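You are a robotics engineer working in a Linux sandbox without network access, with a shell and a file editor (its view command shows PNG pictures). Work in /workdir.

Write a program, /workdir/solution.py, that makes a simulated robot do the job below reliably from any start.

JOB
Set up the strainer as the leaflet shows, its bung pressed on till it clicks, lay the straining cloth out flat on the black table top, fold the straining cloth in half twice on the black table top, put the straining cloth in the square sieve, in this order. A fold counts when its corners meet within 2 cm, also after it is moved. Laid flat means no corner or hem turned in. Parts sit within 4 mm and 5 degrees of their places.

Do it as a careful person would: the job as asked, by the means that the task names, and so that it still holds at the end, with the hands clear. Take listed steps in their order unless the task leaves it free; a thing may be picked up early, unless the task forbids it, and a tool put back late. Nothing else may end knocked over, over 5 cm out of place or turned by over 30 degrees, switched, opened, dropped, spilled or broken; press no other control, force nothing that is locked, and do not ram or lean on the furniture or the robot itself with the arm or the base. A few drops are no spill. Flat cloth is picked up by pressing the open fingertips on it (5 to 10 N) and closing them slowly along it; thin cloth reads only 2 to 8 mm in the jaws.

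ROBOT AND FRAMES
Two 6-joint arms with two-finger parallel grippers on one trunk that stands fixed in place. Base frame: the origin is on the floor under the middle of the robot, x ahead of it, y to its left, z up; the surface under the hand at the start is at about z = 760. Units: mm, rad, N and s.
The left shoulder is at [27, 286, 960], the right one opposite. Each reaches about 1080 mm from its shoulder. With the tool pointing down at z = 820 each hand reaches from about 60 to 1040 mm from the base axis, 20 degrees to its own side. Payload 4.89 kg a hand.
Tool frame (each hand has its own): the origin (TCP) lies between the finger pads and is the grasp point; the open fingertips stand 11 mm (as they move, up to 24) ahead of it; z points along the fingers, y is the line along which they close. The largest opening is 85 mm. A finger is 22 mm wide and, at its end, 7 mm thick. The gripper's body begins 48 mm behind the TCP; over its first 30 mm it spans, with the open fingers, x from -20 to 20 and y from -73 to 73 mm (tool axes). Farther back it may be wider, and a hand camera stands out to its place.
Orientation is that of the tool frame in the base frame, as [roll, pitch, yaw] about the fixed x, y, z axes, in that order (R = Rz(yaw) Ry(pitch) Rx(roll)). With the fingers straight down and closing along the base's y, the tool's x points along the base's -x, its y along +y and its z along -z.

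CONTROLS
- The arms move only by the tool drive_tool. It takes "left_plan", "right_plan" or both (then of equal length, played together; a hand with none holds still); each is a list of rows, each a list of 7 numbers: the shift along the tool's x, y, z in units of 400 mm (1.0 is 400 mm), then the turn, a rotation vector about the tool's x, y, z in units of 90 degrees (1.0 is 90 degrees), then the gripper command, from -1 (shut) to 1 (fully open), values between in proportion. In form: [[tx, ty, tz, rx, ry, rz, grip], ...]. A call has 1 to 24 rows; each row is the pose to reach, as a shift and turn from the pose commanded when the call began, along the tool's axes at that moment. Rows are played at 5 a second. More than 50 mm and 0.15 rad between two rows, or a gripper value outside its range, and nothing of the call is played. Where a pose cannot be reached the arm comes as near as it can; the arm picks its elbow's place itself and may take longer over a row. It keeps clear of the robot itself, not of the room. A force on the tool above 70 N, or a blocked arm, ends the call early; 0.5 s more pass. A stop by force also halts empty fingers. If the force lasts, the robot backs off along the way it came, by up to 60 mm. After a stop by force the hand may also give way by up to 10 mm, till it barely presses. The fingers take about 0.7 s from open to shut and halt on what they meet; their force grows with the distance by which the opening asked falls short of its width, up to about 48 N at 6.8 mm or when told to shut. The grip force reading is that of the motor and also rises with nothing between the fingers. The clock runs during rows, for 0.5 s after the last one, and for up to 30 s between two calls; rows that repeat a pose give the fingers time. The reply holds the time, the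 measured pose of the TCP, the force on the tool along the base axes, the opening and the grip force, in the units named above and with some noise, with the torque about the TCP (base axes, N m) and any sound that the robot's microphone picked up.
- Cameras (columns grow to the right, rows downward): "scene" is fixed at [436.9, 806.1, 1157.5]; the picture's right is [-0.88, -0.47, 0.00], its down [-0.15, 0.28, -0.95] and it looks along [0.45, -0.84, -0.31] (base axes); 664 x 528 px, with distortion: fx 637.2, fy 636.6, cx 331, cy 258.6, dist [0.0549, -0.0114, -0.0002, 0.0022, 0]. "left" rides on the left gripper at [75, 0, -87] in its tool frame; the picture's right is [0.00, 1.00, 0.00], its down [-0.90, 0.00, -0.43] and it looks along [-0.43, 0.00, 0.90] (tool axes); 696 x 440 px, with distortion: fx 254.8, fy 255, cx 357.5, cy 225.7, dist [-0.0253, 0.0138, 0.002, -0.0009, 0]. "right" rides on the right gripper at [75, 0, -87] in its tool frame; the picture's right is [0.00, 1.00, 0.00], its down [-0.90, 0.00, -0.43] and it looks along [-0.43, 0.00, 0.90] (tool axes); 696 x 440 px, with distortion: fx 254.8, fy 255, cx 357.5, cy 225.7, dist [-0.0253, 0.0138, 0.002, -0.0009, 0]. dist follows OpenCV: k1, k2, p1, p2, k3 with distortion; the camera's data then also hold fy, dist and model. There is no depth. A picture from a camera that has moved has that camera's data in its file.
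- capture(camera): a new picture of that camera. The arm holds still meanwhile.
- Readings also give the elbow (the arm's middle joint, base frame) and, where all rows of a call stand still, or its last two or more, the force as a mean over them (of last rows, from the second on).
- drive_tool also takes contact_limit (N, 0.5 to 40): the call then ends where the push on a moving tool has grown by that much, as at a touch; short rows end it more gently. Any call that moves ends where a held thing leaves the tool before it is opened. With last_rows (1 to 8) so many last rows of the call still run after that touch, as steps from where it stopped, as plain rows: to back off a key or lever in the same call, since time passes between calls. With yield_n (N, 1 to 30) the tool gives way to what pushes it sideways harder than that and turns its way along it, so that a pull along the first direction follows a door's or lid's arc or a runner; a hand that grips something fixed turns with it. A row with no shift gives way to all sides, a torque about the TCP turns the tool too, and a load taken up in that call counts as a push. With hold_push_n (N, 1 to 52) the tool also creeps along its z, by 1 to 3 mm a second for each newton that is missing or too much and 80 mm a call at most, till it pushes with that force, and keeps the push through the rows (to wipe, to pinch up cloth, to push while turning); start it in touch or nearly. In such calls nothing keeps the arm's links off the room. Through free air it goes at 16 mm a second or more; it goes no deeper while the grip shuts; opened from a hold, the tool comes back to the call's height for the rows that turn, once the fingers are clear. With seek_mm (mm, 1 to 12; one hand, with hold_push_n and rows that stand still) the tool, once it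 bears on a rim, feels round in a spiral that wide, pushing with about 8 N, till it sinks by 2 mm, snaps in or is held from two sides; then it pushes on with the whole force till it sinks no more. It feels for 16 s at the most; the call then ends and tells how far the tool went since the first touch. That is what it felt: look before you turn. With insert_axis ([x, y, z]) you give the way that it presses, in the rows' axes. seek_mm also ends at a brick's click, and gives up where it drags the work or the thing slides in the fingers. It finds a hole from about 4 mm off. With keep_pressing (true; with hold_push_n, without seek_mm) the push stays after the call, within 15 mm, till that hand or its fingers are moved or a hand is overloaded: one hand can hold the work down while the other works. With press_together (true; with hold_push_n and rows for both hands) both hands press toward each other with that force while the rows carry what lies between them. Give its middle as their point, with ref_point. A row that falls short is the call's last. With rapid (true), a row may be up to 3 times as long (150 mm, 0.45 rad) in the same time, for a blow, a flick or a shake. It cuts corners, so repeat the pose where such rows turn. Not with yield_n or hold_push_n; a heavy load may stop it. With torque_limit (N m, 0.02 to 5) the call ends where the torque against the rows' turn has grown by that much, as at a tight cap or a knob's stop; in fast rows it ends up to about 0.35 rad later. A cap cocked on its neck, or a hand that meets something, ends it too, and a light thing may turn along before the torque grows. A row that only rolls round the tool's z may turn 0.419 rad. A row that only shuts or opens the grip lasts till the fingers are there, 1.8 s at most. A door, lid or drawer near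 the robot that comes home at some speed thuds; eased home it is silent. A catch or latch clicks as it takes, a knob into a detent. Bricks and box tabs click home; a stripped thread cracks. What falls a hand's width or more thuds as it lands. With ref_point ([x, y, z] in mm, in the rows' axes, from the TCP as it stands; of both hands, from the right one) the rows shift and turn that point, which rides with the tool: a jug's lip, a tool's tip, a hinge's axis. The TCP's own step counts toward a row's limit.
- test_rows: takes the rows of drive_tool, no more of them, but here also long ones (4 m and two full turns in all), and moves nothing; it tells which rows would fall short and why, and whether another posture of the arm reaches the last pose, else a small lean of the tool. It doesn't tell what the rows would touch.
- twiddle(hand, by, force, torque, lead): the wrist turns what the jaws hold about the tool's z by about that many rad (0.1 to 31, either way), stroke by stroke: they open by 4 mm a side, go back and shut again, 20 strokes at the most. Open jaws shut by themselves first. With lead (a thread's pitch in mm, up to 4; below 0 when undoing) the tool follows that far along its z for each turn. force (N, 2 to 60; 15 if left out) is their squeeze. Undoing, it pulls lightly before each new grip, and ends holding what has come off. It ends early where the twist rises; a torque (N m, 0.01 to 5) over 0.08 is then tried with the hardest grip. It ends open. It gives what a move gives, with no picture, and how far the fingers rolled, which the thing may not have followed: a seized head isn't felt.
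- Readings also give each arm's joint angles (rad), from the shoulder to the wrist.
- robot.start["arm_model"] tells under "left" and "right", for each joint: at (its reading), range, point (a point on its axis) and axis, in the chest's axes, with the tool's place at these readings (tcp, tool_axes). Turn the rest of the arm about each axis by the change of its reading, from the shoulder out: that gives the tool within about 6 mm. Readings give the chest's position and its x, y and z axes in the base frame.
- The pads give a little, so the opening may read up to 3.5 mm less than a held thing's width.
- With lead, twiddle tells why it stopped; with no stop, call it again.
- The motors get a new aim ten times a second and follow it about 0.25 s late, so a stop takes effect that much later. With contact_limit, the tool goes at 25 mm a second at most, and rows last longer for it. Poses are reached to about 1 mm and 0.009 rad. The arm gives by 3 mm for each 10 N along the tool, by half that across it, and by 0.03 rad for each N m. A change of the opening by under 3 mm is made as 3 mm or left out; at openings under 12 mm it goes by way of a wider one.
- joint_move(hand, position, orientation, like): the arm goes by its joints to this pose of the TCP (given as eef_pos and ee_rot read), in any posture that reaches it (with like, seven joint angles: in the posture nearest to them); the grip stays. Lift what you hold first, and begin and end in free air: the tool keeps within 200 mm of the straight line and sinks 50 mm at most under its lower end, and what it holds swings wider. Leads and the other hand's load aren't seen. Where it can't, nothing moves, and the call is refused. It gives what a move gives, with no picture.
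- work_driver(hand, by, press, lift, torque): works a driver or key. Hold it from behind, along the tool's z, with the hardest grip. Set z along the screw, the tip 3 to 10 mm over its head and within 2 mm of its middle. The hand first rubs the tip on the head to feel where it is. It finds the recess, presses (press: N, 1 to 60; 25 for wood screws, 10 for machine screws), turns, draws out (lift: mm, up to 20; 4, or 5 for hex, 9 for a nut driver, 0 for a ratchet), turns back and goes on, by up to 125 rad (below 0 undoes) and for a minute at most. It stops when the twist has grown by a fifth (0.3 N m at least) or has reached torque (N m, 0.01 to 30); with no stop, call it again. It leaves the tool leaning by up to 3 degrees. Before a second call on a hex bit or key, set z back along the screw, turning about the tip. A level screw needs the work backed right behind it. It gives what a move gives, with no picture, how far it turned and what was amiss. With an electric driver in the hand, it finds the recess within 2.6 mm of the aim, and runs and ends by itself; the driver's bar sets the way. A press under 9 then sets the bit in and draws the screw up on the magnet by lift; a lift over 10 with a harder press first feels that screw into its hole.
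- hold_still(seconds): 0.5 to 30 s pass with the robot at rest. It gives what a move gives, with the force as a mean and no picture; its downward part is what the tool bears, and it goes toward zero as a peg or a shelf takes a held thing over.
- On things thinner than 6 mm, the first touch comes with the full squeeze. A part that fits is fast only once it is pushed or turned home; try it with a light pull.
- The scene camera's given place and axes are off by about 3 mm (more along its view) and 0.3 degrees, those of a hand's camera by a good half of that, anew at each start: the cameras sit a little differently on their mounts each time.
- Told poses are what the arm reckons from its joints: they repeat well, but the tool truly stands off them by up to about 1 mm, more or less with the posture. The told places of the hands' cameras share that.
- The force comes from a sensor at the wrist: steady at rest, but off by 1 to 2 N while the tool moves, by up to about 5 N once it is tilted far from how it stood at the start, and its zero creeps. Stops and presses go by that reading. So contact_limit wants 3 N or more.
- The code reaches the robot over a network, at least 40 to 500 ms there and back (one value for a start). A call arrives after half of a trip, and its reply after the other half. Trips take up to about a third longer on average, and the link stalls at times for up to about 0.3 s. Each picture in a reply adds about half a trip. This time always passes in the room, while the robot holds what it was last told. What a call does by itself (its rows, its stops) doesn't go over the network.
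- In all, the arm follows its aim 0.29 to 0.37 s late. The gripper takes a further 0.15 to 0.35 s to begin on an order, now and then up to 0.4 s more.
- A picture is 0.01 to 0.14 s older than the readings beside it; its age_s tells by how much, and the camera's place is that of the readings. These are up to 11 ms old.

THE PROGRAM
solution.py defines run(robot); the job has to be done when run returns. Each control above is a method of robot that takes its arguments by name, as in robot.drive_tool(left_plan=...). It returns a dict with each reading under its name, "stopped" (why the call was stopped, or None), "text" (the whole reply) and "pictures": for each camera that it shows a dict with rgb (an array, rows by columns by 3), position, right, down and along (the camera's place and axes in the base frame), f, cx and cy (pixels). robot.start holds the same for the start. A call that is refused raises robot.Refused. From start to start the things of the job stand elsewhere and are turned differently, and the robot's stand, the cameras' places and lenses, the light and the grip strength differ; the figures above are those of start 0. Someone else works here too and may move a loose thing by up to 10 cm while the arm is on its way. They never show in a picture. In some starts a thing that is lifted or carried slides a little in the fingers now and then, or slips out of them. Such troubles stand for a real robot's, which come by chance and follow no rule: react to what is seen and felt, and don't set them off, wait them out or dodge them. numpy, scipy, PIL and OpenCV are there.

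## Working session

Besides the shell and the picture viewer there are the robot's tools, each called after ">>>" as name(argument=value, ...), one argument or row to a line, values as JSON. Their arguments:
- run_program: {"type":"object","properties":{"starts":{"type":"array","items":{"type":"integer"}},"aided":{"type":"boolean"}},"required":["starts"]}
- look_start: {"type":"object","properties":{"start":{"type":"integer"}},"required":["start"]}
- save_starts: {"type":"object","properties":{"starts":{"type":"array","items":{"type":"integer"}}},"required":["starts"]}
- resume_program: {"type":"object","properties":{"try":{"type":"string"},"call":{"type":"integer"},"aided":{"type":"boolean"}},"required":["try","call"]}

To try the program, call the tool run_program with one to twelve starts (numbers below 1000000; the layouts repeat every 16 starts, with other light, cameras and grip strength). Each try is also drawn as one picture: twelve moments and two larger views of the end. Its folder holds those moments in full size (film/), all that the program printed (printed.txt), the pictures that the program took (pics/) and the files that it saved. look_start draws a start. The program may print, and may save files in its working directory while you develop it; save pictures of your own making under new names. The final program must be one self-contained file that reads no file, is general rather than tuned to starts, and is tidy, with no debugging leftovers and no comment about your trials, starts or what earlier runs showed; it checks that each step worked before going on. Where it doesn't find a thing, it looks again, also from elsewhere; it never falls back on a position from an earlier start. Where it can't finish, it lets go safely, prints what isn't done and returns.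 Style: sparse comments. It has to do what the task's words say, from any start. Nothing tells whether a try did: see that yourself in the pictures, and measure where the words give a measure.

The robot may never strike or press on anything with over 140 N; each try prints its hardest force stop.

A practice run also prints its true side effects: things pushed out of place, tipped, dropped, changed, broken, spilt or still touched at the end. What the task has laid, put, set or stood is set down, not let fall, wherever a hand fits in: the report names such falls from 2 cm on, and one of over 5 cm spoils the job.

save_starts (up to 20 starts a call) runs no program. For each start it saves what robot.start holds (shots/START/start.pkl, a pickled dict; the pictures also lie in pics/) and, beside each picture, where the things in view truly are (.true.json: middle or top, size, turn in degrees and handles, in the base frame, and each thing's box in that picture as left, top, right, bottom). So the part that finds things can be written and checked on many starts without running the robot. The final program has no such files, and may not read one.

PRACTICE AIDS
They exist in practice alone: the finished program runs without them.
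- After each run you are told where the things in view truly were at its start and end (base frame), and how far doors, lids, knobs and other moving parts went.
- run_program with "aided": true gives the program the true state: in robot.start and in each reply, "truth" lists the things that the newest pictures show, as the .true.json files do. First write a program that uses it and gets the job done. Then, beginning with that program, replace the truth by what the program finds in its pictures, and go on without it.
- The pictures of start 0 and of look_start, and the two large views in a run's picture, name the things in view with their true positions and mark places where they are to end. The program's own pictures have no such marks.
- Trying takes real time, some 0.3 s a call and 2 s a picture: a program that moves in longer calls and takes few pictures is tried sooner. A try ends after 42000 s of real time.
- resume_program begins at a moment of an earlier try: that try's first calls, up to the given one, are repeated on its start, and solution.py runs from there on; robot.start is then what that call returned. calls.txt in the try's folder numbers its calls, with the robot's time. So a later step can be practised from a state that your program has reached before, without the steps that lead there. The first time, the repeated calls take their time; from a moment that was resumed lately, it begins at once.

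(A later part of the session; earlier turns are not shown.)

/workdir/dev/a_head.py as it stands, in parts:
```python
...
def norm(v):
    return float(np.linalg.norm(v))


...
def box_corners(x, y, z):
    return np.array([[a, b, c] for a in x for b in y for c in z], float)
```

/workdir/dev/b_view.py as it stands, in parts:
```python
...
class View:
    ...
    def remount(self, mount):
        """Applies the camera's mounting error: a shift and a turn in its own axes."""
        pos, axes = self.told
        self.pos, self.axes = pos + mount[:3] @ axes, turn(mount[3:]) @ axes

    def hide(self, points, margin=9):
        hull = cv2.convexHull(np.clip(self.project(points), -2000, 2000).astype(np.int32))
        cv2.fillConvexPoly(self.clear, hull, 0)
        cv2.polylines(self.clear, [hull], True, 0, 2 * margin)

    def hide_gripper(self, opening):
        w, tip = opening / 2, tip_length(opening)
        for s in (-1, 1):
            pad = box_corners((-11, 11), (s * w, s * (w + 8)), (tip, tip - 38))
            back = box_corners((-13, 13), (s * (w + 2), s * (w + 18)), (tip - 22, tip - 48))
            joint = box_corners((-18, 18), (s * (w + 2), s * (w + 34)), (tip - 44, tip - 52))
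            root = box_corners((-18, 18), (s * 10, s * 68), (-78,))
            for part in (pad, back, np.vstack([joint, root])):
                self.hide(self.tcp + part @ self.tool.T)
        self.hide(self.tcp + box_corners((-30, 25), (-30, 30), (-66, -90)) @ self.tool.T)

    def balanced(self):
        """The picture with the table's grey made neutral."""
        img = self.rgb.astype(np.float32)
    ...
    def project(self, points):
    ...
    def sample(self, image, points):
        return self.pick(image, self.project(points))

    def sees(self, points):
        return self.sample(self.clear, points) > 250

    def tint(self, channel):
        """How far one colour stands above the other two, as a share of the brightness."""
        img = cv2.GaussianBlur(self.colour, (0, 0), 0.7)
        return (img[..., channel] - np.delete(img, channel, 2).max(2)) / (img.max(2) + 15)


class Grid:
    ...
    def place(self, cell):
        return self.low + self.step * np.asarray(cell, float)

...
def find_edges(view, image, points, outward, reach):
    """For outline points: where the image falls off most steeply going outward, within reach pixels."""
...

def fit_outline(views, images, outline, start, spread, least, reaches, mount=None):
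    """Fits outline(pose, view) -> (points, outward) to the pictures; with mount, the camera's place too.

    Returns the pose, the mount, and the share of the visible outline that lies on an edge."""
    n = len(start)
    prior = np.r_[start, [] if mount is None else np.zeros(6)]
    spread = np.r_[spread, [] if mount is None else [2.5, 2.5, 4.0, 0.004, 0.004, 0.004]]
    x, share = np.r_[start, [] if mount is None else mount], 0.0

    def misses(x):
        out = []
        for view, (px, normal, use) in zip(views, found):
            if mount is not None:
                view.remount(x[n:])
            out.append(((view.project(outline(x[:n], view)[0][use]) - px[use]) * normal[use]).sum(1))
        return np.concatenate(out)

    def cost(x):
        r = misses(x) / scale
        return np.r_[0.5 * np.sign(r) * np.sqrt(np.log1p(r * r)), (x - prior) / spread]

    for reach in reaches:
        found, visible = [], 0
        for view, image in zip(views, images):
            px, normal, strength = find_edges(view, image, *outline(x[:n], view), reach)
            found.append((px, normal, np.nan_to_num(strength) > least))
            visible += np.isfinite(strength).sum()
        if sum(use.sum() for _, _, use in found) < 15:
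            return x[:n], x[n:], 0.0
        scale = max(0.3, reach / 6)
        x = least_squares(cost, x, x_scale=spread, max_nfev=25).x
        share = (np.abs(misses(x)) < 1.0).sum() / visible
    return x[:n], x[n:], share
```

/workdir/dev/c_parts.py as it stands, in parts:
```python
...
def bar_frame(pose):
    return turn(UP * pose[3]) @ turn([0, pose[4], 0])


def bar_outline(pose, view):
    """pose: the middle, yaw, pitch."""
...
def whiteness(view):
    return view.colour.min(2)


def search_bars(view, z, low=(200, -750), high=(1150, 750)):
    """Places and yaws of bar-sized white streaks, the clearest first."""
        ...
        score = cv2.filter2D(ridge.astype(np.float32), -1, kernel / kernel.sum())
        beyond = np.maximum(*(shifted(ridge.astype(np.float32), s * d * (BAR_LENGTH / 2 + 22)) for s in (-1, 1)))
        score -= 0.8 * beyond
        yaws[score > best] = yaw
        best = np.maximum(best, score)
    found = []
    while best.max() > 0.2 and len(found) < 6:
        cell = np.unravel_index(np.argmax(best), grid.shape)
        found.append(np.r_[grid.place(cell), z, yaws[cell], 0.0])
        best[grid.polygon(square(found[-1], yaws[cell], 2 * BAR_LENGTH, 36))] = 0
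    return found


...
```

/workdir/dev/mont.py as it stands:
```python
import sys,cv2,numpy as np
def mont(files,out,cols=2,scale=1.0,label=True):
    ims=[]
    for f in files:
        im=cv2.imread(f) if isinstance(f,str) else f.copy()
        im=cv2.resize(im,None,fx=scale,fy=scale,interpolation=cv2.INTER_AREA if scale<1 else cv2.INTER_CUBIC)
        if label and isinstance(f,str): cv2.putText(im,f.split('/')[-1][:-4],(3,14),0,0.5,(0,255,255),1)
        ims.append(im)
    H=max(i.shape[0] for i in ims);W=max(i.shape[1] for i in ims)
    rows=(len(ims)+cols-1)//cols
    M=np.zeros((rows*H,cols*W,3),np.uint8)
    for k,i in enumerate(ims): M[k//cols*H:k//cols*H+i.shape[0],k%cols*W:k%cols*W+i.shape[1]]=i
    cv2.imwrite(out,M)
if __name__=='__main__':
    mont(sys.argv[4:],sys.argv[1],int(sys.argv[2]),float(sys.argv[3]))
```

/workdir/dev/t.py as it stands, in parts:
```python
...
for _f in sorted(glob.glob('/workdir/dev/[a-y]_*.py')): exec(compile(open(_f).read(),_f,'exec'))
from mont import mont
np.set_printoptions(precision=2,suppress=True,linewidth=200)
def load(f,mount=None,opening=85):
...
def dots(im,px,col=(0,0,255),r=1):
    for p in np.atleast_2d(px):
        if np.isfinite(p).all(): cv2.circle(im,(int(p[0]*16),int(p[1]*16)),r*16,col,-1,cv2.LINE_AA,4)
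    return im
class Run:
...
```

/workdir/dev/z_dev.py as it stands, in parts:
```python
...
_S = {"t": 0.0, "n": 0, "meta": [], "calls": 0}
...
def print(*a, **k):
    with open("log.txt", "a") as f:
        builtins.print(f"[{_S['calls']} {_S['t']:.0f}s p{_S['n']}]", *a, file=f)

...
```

View /workdir/tmp/a.png

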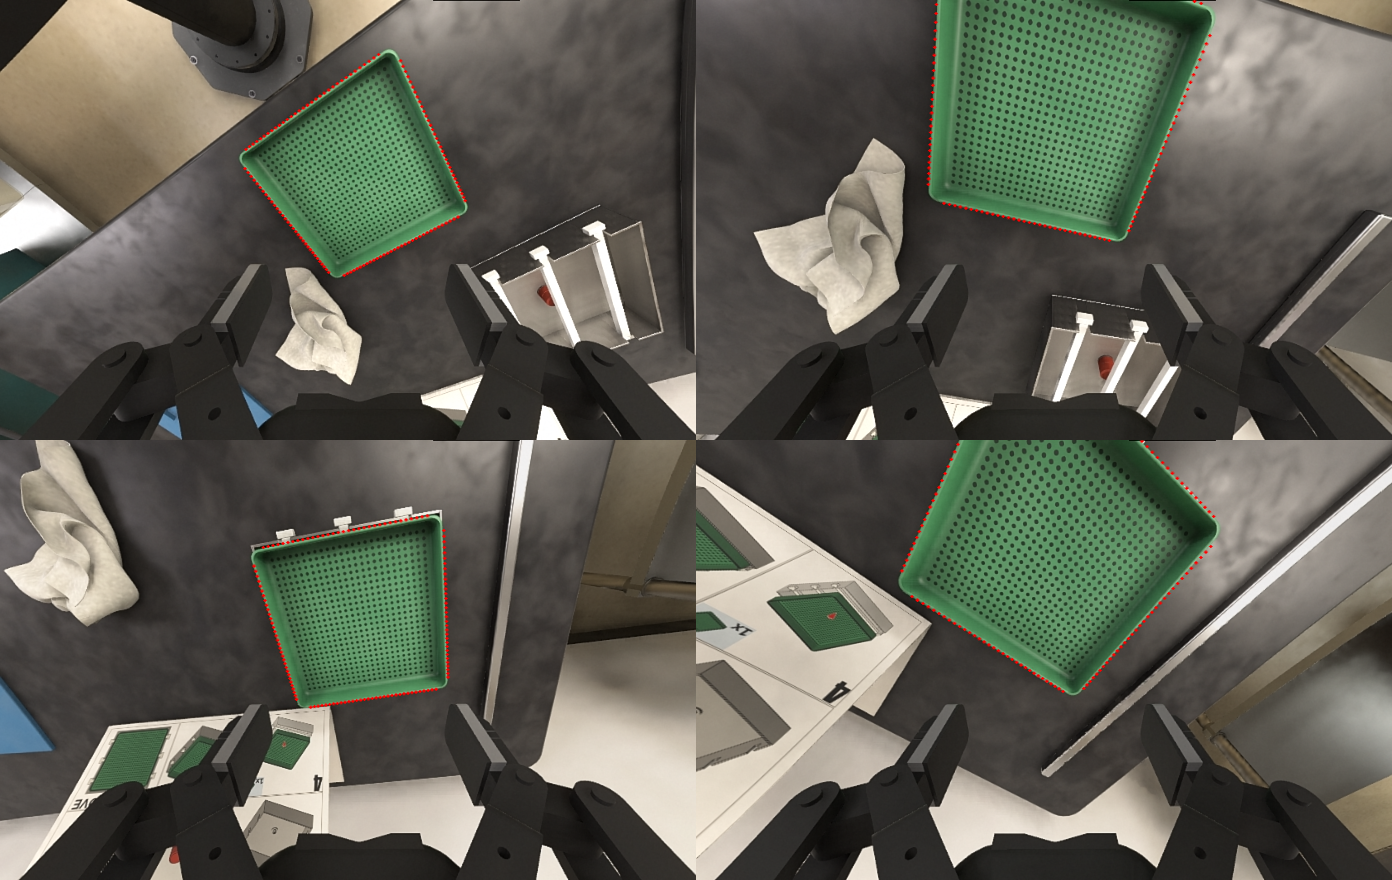

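```bash
cd /workdir/dev; python3 - <<'E'
s=open('b_view.py').read()
a=s.index('def fit_outline')
s=s[:a]+'''def fit_outline(views, images, outline, start, spread, least, reaches, mount=None):
    """Fits outline(pose, view) -> (points, outward) to the pictures; with mount, the camera's place too.

    Returns the pose, the mount, and the share of the visible outline that lies on an edge."""
    n = len(start)
    # The last unknown is the number of pixels by which blur widens the outline.
    prior = np.r_[start, [] if mount is None else np.zeros(6), 0.0]
    spread = np.r_[spread, [] if mount is None else [2.5, 2.5, 4.0, 0.004, 0.004, 0.004], 0.4]
    x, share = np.r_[start, [] if mount is None else mount, 0.0], 0.0

    def misses(x):
        out = []
        for view, (px, normal, use) in zip(views, found):
            if mount is not None:
                view.remount(x[n:-1])
            out.append(((view.project(outline(x[:n], view)[0][use]) - px[use]) * normal[use]).sum(1))
        return np.concatenate(out) + x[-1]

    def cost(x):
        r = misses(x) / scale
        return np.r_[0.5 * np.sign(r) * np.sqrt(np.log1p(r * r)), (x - prior) / spread]

    for reach in reaches:
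        found, visible = [], 0
        for view, image in zip(views, images):
            px, normal, strength = find_edges(view, image, *outline(x[:n], view), reach)
            found.append((px, normal, np.nan_to_num(strength) > least))
            visible += np.isfinite(strength).sum()
        if sum(use.sum() for _, _, use in found) < 15:
            return x[:n], x[n:-1], 0.0
        scale = max(0.3, reach / 6)
        x = least_squares(cost, x, x_scale=spread, max_nfev=25).x
        share = (np.abs(misses(x)) < 1.0).sum() / visible
    _S["grow"] = x[-1]
    return x[:n], x[n:-1], share
'''
open('b_view.py','w').write(s)
s=open('t.py').read()
if '_S=' not in s: open('t.py','w').write(s.replace("from mont import mont","from mont import mont\n_S={}"))
E
./py <<'E'
import re
for s in (0,2,3,8,14,15):
    r=Run(f'031_start{s}')
    views=[r[n] for n in (5,6,7,8)]
    t=[t for v in views for t in v.truth if t['name']=='straining pan'][0]
    tr=np.r_[t['centre'][:2],np.radians(t['yaw']),221]
    for sp in (1,0.01):
        for v in views: v.remount(np.zeros(6))
        pose,m,sh=fit_outline(views,[v.grey for v in views],pan_outline,tr,[20,20,.2,sp],2,(9,4,2.5,2),np.zeros(6))
        print(s,'pan',pose-tr,m*[1,1,1,1e3,1e3,1e3],round(sh,2),round(_S['grow'],2))
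    log=open(r.d+'/log.txt').read()
    for n in [int(x) for x in re.findall(r'p(\d+)\] sieve \[',log)][:4]:
        views=[r[n-1],r[n]]
        if views[0].meta['cam']=='left':
            for v in views: v.remount(m)
        t=[t for t in views[0].truth if t['name']=='square sieve' and 'centre' in t][0]
        tr=np.r_[np.array(t['centre'])+[0,0,18],np.radians(t['yaw']),0,0,208.]
        out=[]
        for im in ([v.tint(1)*200 for v in views],[v.colour[...,1]-v.colour[...,0] for v in views]):
            pose,_,sh=fit_outline(views,im,sieve_outline,tr,[20,20,15,.2,.05,.05,.01],2,(16,8,4,2.5))
            out+=[((pose-tr)*[1,1,1,57,57,57,1])[:6],round(sh,2),round(_S['grow'],2)]
        print('   sieve',*out)
E
```

```text
Traceback (most recent call last):
  File "<stdin>", line 11, in <module>
NameError: name '_S' is not defined
```

```bash
cd /workdir/dev; sed -i 's/echo "from t import \*"/echo "from t import *; from t import _S"/' py; cat > ../tmp/s1.py <<'E'
import re
for s in (0,2,3,8,14,15):
    r=Run(f'031_start{s}')
    views=[r[n] for n in (5,6,7,8)]
    t=[t for v in views for t in v.truth if t['name']=='straining pan'][0]
    tr=np.r_[t['centre'][:2],np.radians(t['yaw']),221]
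    for sp in (1,0.01):
        for v in views: v.remount(np.zeros(6))
        pose,m,sh=fit_outline(views,[v.grey for v in views],pan_outline,tr,[20,20,.2,sp],2,(9,4,2.5,2),np.zeros(6))
        print(s,'pan',pose-tr,m*[1,1,1,1e3,1e3,1e3],round(sh,2),round(_S['grow'],2))
    log=open(r.d+'/log.txt').read()
    for n in [int(x) for x in re.findall(r'p(\d+)\] sieve \[',log)][:3]:
        views=[r[n-1],r[n]]
        if views[0].meta['cam']=='left':
            for v in views: v.remount(m)
        t=[t for t in views[0].truth if t['name']=='square sieve' and 'centre' in t][0]
        tr=np.r_[np.array(t['centre'])+[0,0,18],np.radians(t['yaw']),0,0,208.]
        out=[]
        for im in ([v.tint(1)*200 for v in views],[v.colour[...,1]-v.colour[...,0] for v in views]):
            pose,_,sh=fit_outline(views,im,sieve_outline,tr,[20,20,15,.2,.05,.05,.01],2,(16,8,4,2.5))
            out+=[((pose-tr)*[1,1,1,57,57,57,1])[:6],round(sh,2),round(_S['grow'],2)]
        print('   sieve',*out)
E
./py < ../tmp/s1.py
```

```text
0 pan [ 0.14 -0.01 -0.   -0.11] [-0.18 -0.21  0.04  1.86 -0.25  0.25] 1.0 -0.12
0 pan [ 0.14 -0.01 -0.   -0.  ] [-0.18 -0.19 -0.01  1.8  -0.24  0.23] 1.0 -0.15
   sieve [ 0.22 -1.95  0.43 -0.04  0.34  0.11] 0.94 0.5 [-0.14 -1.82 -1.07 -0.02 -0.06  0.29] 1.0 0.09
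   sieve [-0.41  0.37 -0.23  0.12 -0.49 -0.71] 1.0 1.07 [-0.12  0.27 -1.07  0.13 -0.08  0.  ] 1.0 0.04
   sieve [-0.12 -0.18 -0.5   0.19 -0.49 -0.81] 0.96 1.12 [ 0.27 -0.59 -1.28  0.3   0.06  0.07] 1.0 0.15
2 pan [-0.28 -0.81 -0.01 -0.21] [-0.32  0.39 -4.69  1.34 -0.76 -0.73] 0.99 0.22
2 pan [-0.28 -0.81 -0.01 -0.  ] [-0.3   0.42 -4.81  1.29 -0.73 -0.69] 0.99 0.16
   sieve [ 1.28 -1.44 -1.   -0.4   0.08 -0.67] 0.94 0.98 [ 0.57 -1.09 -1.82 -0.45 -0.16 -0.21] 1.0 0.32
   sieve [ 1.58 -1.51 -1.01 -0.03  0.07 -0.69] 0.94 1.05 [ 0.96 -1.2  -1.93 -0.06 -0.13 -0.15] 1.0 0.43
   sieve [-0.06  0.2  -0.07  0.02 -0.34 -0.88] 1.0 1.27 [ 0.12 -0.03 -0.82  0.01 -0.01 -0.23] 1.0 0.25
3 pan [ 0.69 -0.32  0.   -0.42] [-0.96  1.58 -0.83  2.96 -2.13 -5.86] 1.0 0.31
3 pan [ 0.7  -0.33  0.   -0.  ] [-0.94  1.64 -1.04  2.86 -2.07 -5.86] 1.0 0.19
   sieve [ 0.88 -0.23  0.07  0.41  0.15 -0.68] 0.94 0.7 [ 0.35  0.01 -1.03  0.36 -0.07 -0.08] 1.0 0.09
   sieve [-0.83 -0.73  1.02 -0.38 -0.25 -1.07] 1.0 0.95 [-0.39 -1.12  0.41 -0.35  0.31 -0.28] 1.0 -0.13
   sieve [-0.05  0.28 -0.03 -0.2  -0.1  -0.78] 0.91 1.22 [ 0.3  -0.28 -0.86 -0.08  0.48  0.05] 0.99 0.26
8 pan [-1.11  0.62 -0.   -0.47] [-1.82  2.32  1.32 -1.08 -3.26 -5.24] 0.99 -0.07
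8 pan [-1.11  0.61 -0.   -0.  ] [-1.84  2.44  1.13 -1.38 -3.24 -5.35] 0.99 -0.2
14 pan [ 0.04 -0.71 -0.01 -0.66] [ 0.21 -1.93 -4.32  2.14 -4.26 -4.27] 1.0 0.28
14 pan [ 0.04 -0.71 -0.01 -0.  ] [ 0.25 -1.85 -4.68  2.01 -4.12 -4.22] 1.0 0.1
   sieve [ 0.48 -0.48 -0.38  0.31 -0.03 -0.98] 0.97 0.53 [ 0.49 -0.2  -1.4   0.37 -0.04  0.07] 1.0 0.22
   sieve [-0.63 -0.04  0.14 -0.22 -0.48 -1.2 ] 1.0 1.32 [-0.31 -0.27 -0.61 -0.25  0.04 -0.37] 1.0 0.18
   sieve [ 0.46 -1.15 -0.08 -0.19  0.06 -0.44] 0.9 1.65 [ 0.55 -1.12 -0.67 -0.24  0.19 -0.08] 1.0 0.34
15 pan [ 0.46 -0.74  0.   -0.37] [-0.58  0.34  0.65 -3.25 -1.92 -1.64] 1.0 0.37
15 pan [ 0.46 -0.74  0.   -0.  ] [-0.6   0.42  0.47 -3.4  -1.98 -1.71] 1.0 0.27
   sieve [ 2.67 -1.67  4.72  0.22  0.12 -0.35] 0.8 0.21 [ 2.1  -1.17  3.06  0.21  0.64  0.31] 0.99 -0.34
   sieve [-1.39  0.29  0.81 -0.32 -0.66 -1.29] 1.0 1.19 [-0.88 -0.16 -0.19 -0.28  0.05 -0.19] 1.0 0.17
   sieve [ 0.45 -0.37  1.62 -0.23 -0.17 -0.33] 0.96 0.88 [ 0.17 -0.62  0.11 -0.22  0.21  0.13] 1.0 0.09
```

```bash
cd /workdir/dev; ./py <<'E'
ims=[]
for s,n in ((2,35),(14,27),(8,18),(15,109)):
    r=Run(f'031_start{s}'); v=r[n]
    ts=[t for t in v.truth if t['name']=='support bar']
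    t=min(ts,key=lambda t:norm(np.array(t['centre'])-v.tcp))
    yaw=np.radians(t['yaw'])
    start=np.r_[t['centre'],yaw,0]
    pose,_,sh=fit_outline([v],[whiteness(v)],bar_outline,start,[4,4,1,.02,.03],3,(14,7,3,2))
    P,O=bar_outline(pose,v)
    px,nrm,st=find_edges(v,whiteness(v),P,O,3)
    res=((px-v.project(P))*nrm).sum(1)
    ok=np.isfinite(st)
    print(s,pose-start,sh,_S['grow'],v.tool.T@(pose[:3]-v.tcp))
    loc=(P-pose[:3])@bar_frame(pose)
    print([(int(l[0]),int(l[1]),round(float(x),1),int(y)) for l,x,y in zip(loc[ok],res[ok],st[ok])][::2])
    im=bgr(v); dots(im,v.project(P[ok])); ims.append(im)
mont(ims,'/workdir/tmp/a.png',2,1)
E
```

```text
2 [-0.19 -1.06  0.13 -0.01 -0.01] 0.8125 0.0817546680346615 [-42.52   0.33  21.88]
[(-81, -5, -0.0, 0), (65, -5, 0.1, 57), (73, -5, -0.1, 59), (81, -5, 0.2, 60), (89, -5, 0.1, 65), (98, -5, 0.3, 69), (117, -9, 0.1, 70), (115, -10, 0.1, 83), (-77, 5, -0.3, 1), (-70, 5, -2.0, 1), (-62, 5, 0.7, 1), (-53, 5, 0.3, 59), (69, 5, 0.0, 26), (78, 5, -0.0, 40), (86, 5, -0.3, 36), (93, 5, 0.2, 43), (101, 5, 0.1, 44), (120, -5, 0.1, 79), (120, -2, 0.1, 82), (120, 0, 0.1, 82), (120, 2, 0.1, 81), (120, 5, 0.0, 83), (117, 9, 0.3, 65), (115, 9, 0.2, 72)]
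14 [ 0.54  0.35  0.27 -0.01 -0.  ] 1.0 0.292295097124701 [55.75  0.06 21.99]
[(-33, -5, 0.2, 34), (-25, -5, 0.2, 37), (-17, -5, 0.3, 42), (-10, -5, 0.4, 52), (-1, -5, 0.2, 54), (6, -5, 0.4, 65), (13, -5, 0.3, 65), (22, -5, 0.6, 74), (29, -5, 0.5, 65), (37, -5, 0.4, 60), (45, -5, 0.1, 61), (53, -5, 0.2, 59), (-120, -2, 0.3, 55), (-120, 0, 0.3, 57), (-120, 2, 0.3, 58), (-33, 5, 0.2, 49), (-25, 5, 0.4, 51), (-18, 5, 0.3, 51), (-9, 5, 0.2, 52), (-1, 5, 0.1, 53), (5, 5, 0.4, 50), (13, 5, 0.4, 57), (21, 5, 0.4, 52), (29, 5, 0.4, 52), (37, 5, 0.4, 49), (46, 5, 0.2, 48)]
8 [-1.79  0.15  0.33  0.    0.05] 0.6833333333333333 0.00657738380466223 [-42.24   0.44  23.44]
[(-101, -5, 0.0, 50), (-94, -5, 0.3, 45), (-86, -5, -0.4, 38), (-77, -5, -0.1, 38), (-69, -5, -0.3, 35), (66, -5, -0.6, 30), (74, -5, 1.4, 0), (82, -5, 0.4, 0), (90, -5, -0.7, 0), (97, -5, -0.7, 0), (-120, -6, -0.0, 87), (-120, -4, 0.0, 87), (-120, -1, 0.0, 85), (-120, 1, 0.0, 81), (-120, 4, 0.0, 78), (-120, 6, 0.0, 78), (-116, -10, 0.7, 72), (-101, 5, 0.2, 69), (-94, 5, -0.0, 69), (-86, 5, -0.1, 53), (-77, 5, -0.1, 46), (-70, 5, 0.0, 45), (74, 5, -0.3, 0), (82, 5, -1.2, 0), (90, 5, 1.3, 0), (97, 5, -2.7, 0), (-117, 9, 0.5, 97), (-116, 9, 0.6, 99), (-115, 9, 0.7, 96)]
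15 [-0.3  -0.76  0.25 -0.01 -0.02] 0.7288135593220338 0.2797378177343483 [-41.51   0.12  21.88]
[(-101, -5, 2.5, 0), (-93, -5, -2.5, 1), (-86, -5, -2.5, 1), (-78, -5, -0.5, 1), (-69, -5, 0.3, 17), (69, -5, 0.6, 35), (77, -5, 0.4, 31), (85, -5, 0.4, 30), (93, -5, 0.4, 27), (102, -5, 0.1, 26), (116, -10, 0.2, 59), (-101, 5, -1.0, 0), (-94, 5, 0.3, 0), (-86, 5, -0.8, 2), (-77, 5, -0.5, 3), (-69, 5, -0.9, 10), (-61, 5, 0.5, 52), (69, 5, 0.2, 58), (77, 5, -0.4, 31), (86, 5, 0.3, 31), (93, 5, 0.4, 36), (101, 5, 0.4, 37), (120, -5, 0.4, 60), (120, -2, 0.3, 59), (120, 0, 0.3, 58), (120, 2, 0.3, 60), (120, 5, 0.2, 61), (117, 9, 0.3, 62), (115, 9, 0.4, 65)]
```

View /workdir/tmp/a.png

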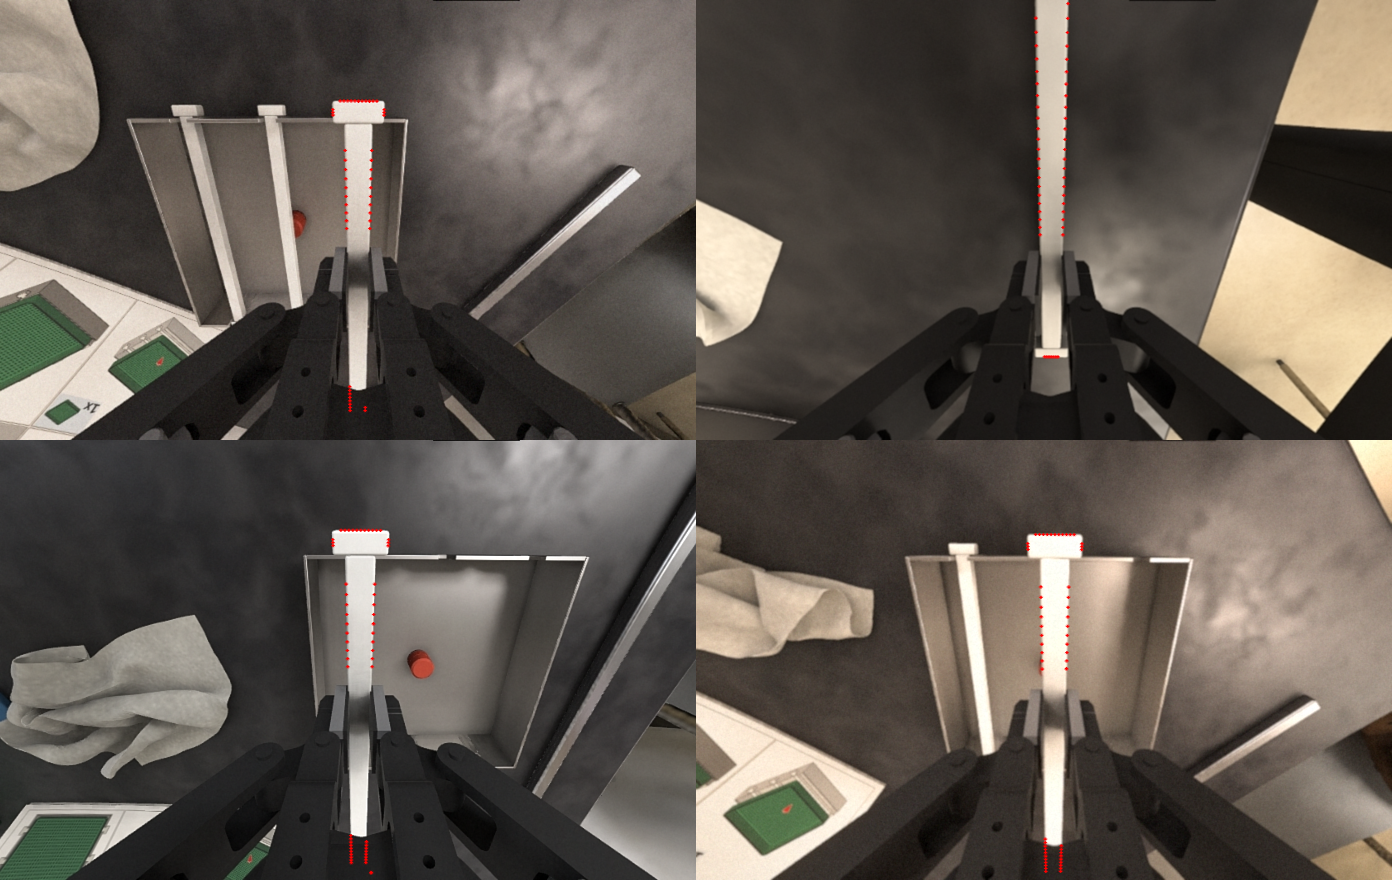

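```bash
cd /workdir/dev; python3 - <<'E'
s=open('b_view.py').read()
s=s.replace('''        self.hide(self.tcp + box_corners((-30, 25), (-30, 30), (-66, -90)) @ self.tool.T)
''','''        self.hide(self.tcp + box_corners((-30, 25), (-30, 30), (-66, -90)) @ self.tool.T)
        if opening < 30:
            self.hide(self.tcp + box_corners((-18, 18), (-20, 20), (-26, -60)) @ self.tool.T)
''')
open('b_view.py','w').write(s)
s=open('c_parts.py').read()
s=s.replace("found.append(np.r_[grid.place(cell), z, yaws[cell], 0.0])","found.append(np.r_[grid.place(cell), z, yaws[cell], 0.0]); _S.setdefault('sc',[]).append(best.max())")
open('c_parts.py','w').write(s)
E
./py <<'E'
def contrast(v,b):
    R=bar_frame(b); w=np.log(whiteness(v)+20)
    x=np.arange(-110,111,10.)
    def lv(xs,y):
        P=b[:3]+np.c_[xs,np.full(len(xs),y),np.zeros(len(xs))]@R.T
        return np.where(v.sees(P),v.sample(w,P),np.nan)
    mid=np.fmax.reduce([lv(x,y) for y in(-3,0,3)]); side=np.fmax(lv(x,-17),lv(x,17))
    top=np.percentile(w[v.clear>0],99)
    return np.nanpercentile(mid-side,25).round(2), (np.nanmedian(mid)-top).round(2), np.fmax.reduce([lv(np.array([-140,140.]),y) for y in (-3,0,3)])-np.nanmedian(mid)
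for s,ns in ((8,(21,22,23,24,45,46,47,48)),(15,(34,35,36,37)),(14,(60,61,62,63))):
    r=Run(f'031_start{s}')
    for n in ns:
        v=r[n]; _S['sc']=[]
        T=[np.array(t['centre']) for k in range(n-3,n+3) for t in r.meta[k]['truth'] if t['name']=='support bar']
        for b,sc in zip(search_bars(v,772),_S['sc']):
            d=min(norm(b[:2]-t[:2]) for t in T)
            print(s,n,'TRUE ' if d<22 else 'false',b[[0,1,3]],round(float(sc),2),*contrast(v,b))
E
```

```text
8 21 false [476.   636.     3.11] 0.4 0.62 -0.44 [-0.04 -0.33]
8 21 TRUE  [522.   256.     0.07] 0.4 1.17 -0.0 [-1.2  -1.17]
8 21 TRUE  [ 424.   -290.      1.88] 0.4 0.98 -0.04 [-1.2  -1.07]
8 21 TRUE  [ 468.   -272.      1.88] 0.4 1.13 -0.03 [-1.3  -1.13]
8 22 TRUE  [520.   260.     0.03] 0.4 1.2 -0.02 [-0.89 -1.18]
8 22 TRUE  [ 428.   -276.      1.88] 0.4 1.04 -0.01 [-1.28 -1.26]
8 22 TRUE  [ 468.   -258.      1.88] 0.4 1.1 -0.01 [-1.28 -1.19]
8 22 false [ 340.   -738.      0.03] 0.29 0.51 -1.03 [-0.54 -0.19]
8 22 false [936.   -98.     0.17] 0.23 0.33 -0.0 [-1.21 -1.28]
8 23 false [552. 640.   0.] 0.39 0.68 -0.25 [  nan -0.43]
8 23 false [824.   630.     3.07] 0.38 0.71 -0.65 [  nan -0.04]
8 23 false [436.   434.     1.61] 0.38 0.88 -0.22 [-0.82 -0.21]
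8 23 TRUE  [ 466.   -260.      1.88] 0.37 1.06 -0.18 [nan nan]
8 23 TRUE  [526.   256.     0.03] 0.36 1.12 -0.13 [  nan -1.14]
8 23 false [546.   558.     0.07] 0.29 0.49 -0.31 [  nan -0.88]
8 24 TRUE  [ 466.   -268.      1.88] 0.4 1.12 -0.01 [-1.04   nan]
8 24 TRUE  [524.   260.     0.03] 0.34 0.99 -0.03 [  nan -1.18]
8 24 false [836.    22.     1.54] 0.29 0.28 -0.01 [-0.04  0.01]
8 24 false [ 634.   -738.      3.11] 0.28 -0.03 -1.11 [-0.08 -0.11]
8 45 TRUE  [574.   264.     0.03] 0.4 1.13 -0.05 [-1.27 -1.13]
8 45 TRUE  [ 420.   -284.      1.88] 0.4 0.96 -0.04 [-1.2 -1.3]
8 45 TRUE  [ 466.   -274.      1.88] 0.4 1.15 -0.04 [-1.29 -1.04]
8 45 false [474. 642.   0.] 0.4 0.65 -0.4 [-0.23 -0.1 ]
8 46 TRUE  [572.   266.     0.07] 0.4 1.19 -0.03 [-1.   -1.08]
8 46 TRUE  [ 428.   -284.      1.92] 0.4 1.0 -0.0 [-1.22 -1.36]
8 46 TRUE  [ 466.   -260.      1.88] 0.4 1.07 -0.0 [-1.27 -1.19]
8 46 false [ 528.   -736.      3.11] 0.29 0.09 -1.13 [-0.07 -0.11]
8 46 false [ 200.   -750.      0.14] 0.26 0.01 -1.06 [  nan -0.15]
8 46 false [ 944.  -102.     0.1] 0.25 0.35 0.0 [-1.2  0. ]
8 47 false [602. 638.   0.] 0.39 0.6 -0.36 [  nan -0.32]
8 47 TRUE  [586.   266.     0.03] 0.37 1.11 -0.2 [  nan -1.09]
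8 47 false [850. 624.   0.] 0.36 0.79 -0.6 [-0.05 -0.64]
8 47 false [838.     6.     1.54] 0.3 0.54 -0.21 [-1.27  0.03]
8 47 false [ 902.   -164.      2.41] 0.28 0.19 -0.25 [-0.02 -1.24]
8 47 false [550.   554.     0.07] 0.21 0.46 -0.28 [  nan -0.89]
8 48 TRUE  [582.   268.     0.03] 0.37 1.01 -0.03 [nan -1.]
8 48 false [836.    22.     1.54] 0.3 0.31 -0.03 [-0.07  0.02]
8 48 false [ 644.   -736.      3.11] 0.28 0.19 -1.1 [-0.11 -0.14]
15 34 false [564.   638.     3.07] 0.37 0.64 -0.27 [ nan 0.25]
15 34 false [456.  456.    0.7] 0.34 0.41 -0.32 [-0.38 -0.68]
15 34 false [610.   278.     0.66] 0.29 0.35 -0.31 [-0.82 -0.69]
15 35 TRUE  [ 360.   -172.      1.47] 0.4 0.71 -0.0 [-0.79 -0.97]
15 35 TRUE  [ 408.   -176.      1.47] 0.4 0.77 -0.0 [-0.81 -0.95]
15 35 TRUE  [ 454.   -180.      1.47] 0.4 0.81 -0.0 [-0.92 -1.03]
15 35 false [814.   628.     0.03] 0.28 0.61 -0.32 [nan nan]
15 36 false [736. 632.   0.] 0.39 0.67 -0.29 [0.29 0.01]
15 36 false [830.   16.    1.5] 0.29 0.34 -0.0 [-1.17  0.  ]
15 36 false [ 886.   -158.      2.37] 0.25 0.04 0.0 [ 0.   -1.07]
15 37 false [ 658. -742.    0.] 0.29 0.14 -1.0 [  nan -0.08]
15 37 false [832.    44.     1.47] 0.29 0.28 -0.0 [-0.11  0.  ]
14 60 false [942. 476.   0.] 0.4 0.76 -0.33 [  nan -0.77]
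14 60 TRUE  [734.   112.     2.65] 0.39 1.17 0.07 [-1.09 -1.14]
14 60 TRUE  [810.   346.     2.69] 0.38 0.46 0.07 [-0.17 -1.21]
14 60 false [760.   206.     2.72] 0.31 0.3 0.07 [-1.04 -1.3 ]
14 60 false [852.   386.     2.69] 0.21 0.23 -0.49 [-0.43   nan]
14 61 false [616.   490.     3.11] 0.4 0.66 -0.33 [-0.02 -0.6 ]
14 62 TRUE  [728.   118.     2.72] 0.4 1.21 0.0 [-1.27 -1.07]
14 62 false [734. 488.   0.] 0.39 0.67 -0.36 [ 0.36 -0.03]
14 62 TRUE  [748.   210.     2.69] 0.38 0.49 0.0 [-1.12 -0.99]
14 62 TRUE  [802.   342.     2.69] 0.37 0.57 0.0 [-1.17 -0.93]
14 62 false [832.   386.     2.69] 0.36 0.46 -0.53 [-0.55 -0.56]
14 62 false [672.   332.     1.12] 0.29 0.35 -0.35 [-0.78 -0.78]
14 63 TRUE  [726.   118.     2.69] 0.4 1.27 0.03 [-1.26 -0.83]
14 63 false [738.   248.     2.69] 0.4 0.57 0.04 [-1.41 -0.93]
14 63 false [800.   380.     2.69] 0.4 0.66 0.03 [-1.15   nan]
14 63 false [962. 480.   0.] 0.38 0.7 -0.39 [-0.06   nan]
14 63 TRUE  [726.   220.     2.72] 0.23 0.29 -0.38 [-1.01 -0.46]
14 63 false [664.   376.     1.15] 0.23 0.29 -0.26 [-0.54   nan]
```

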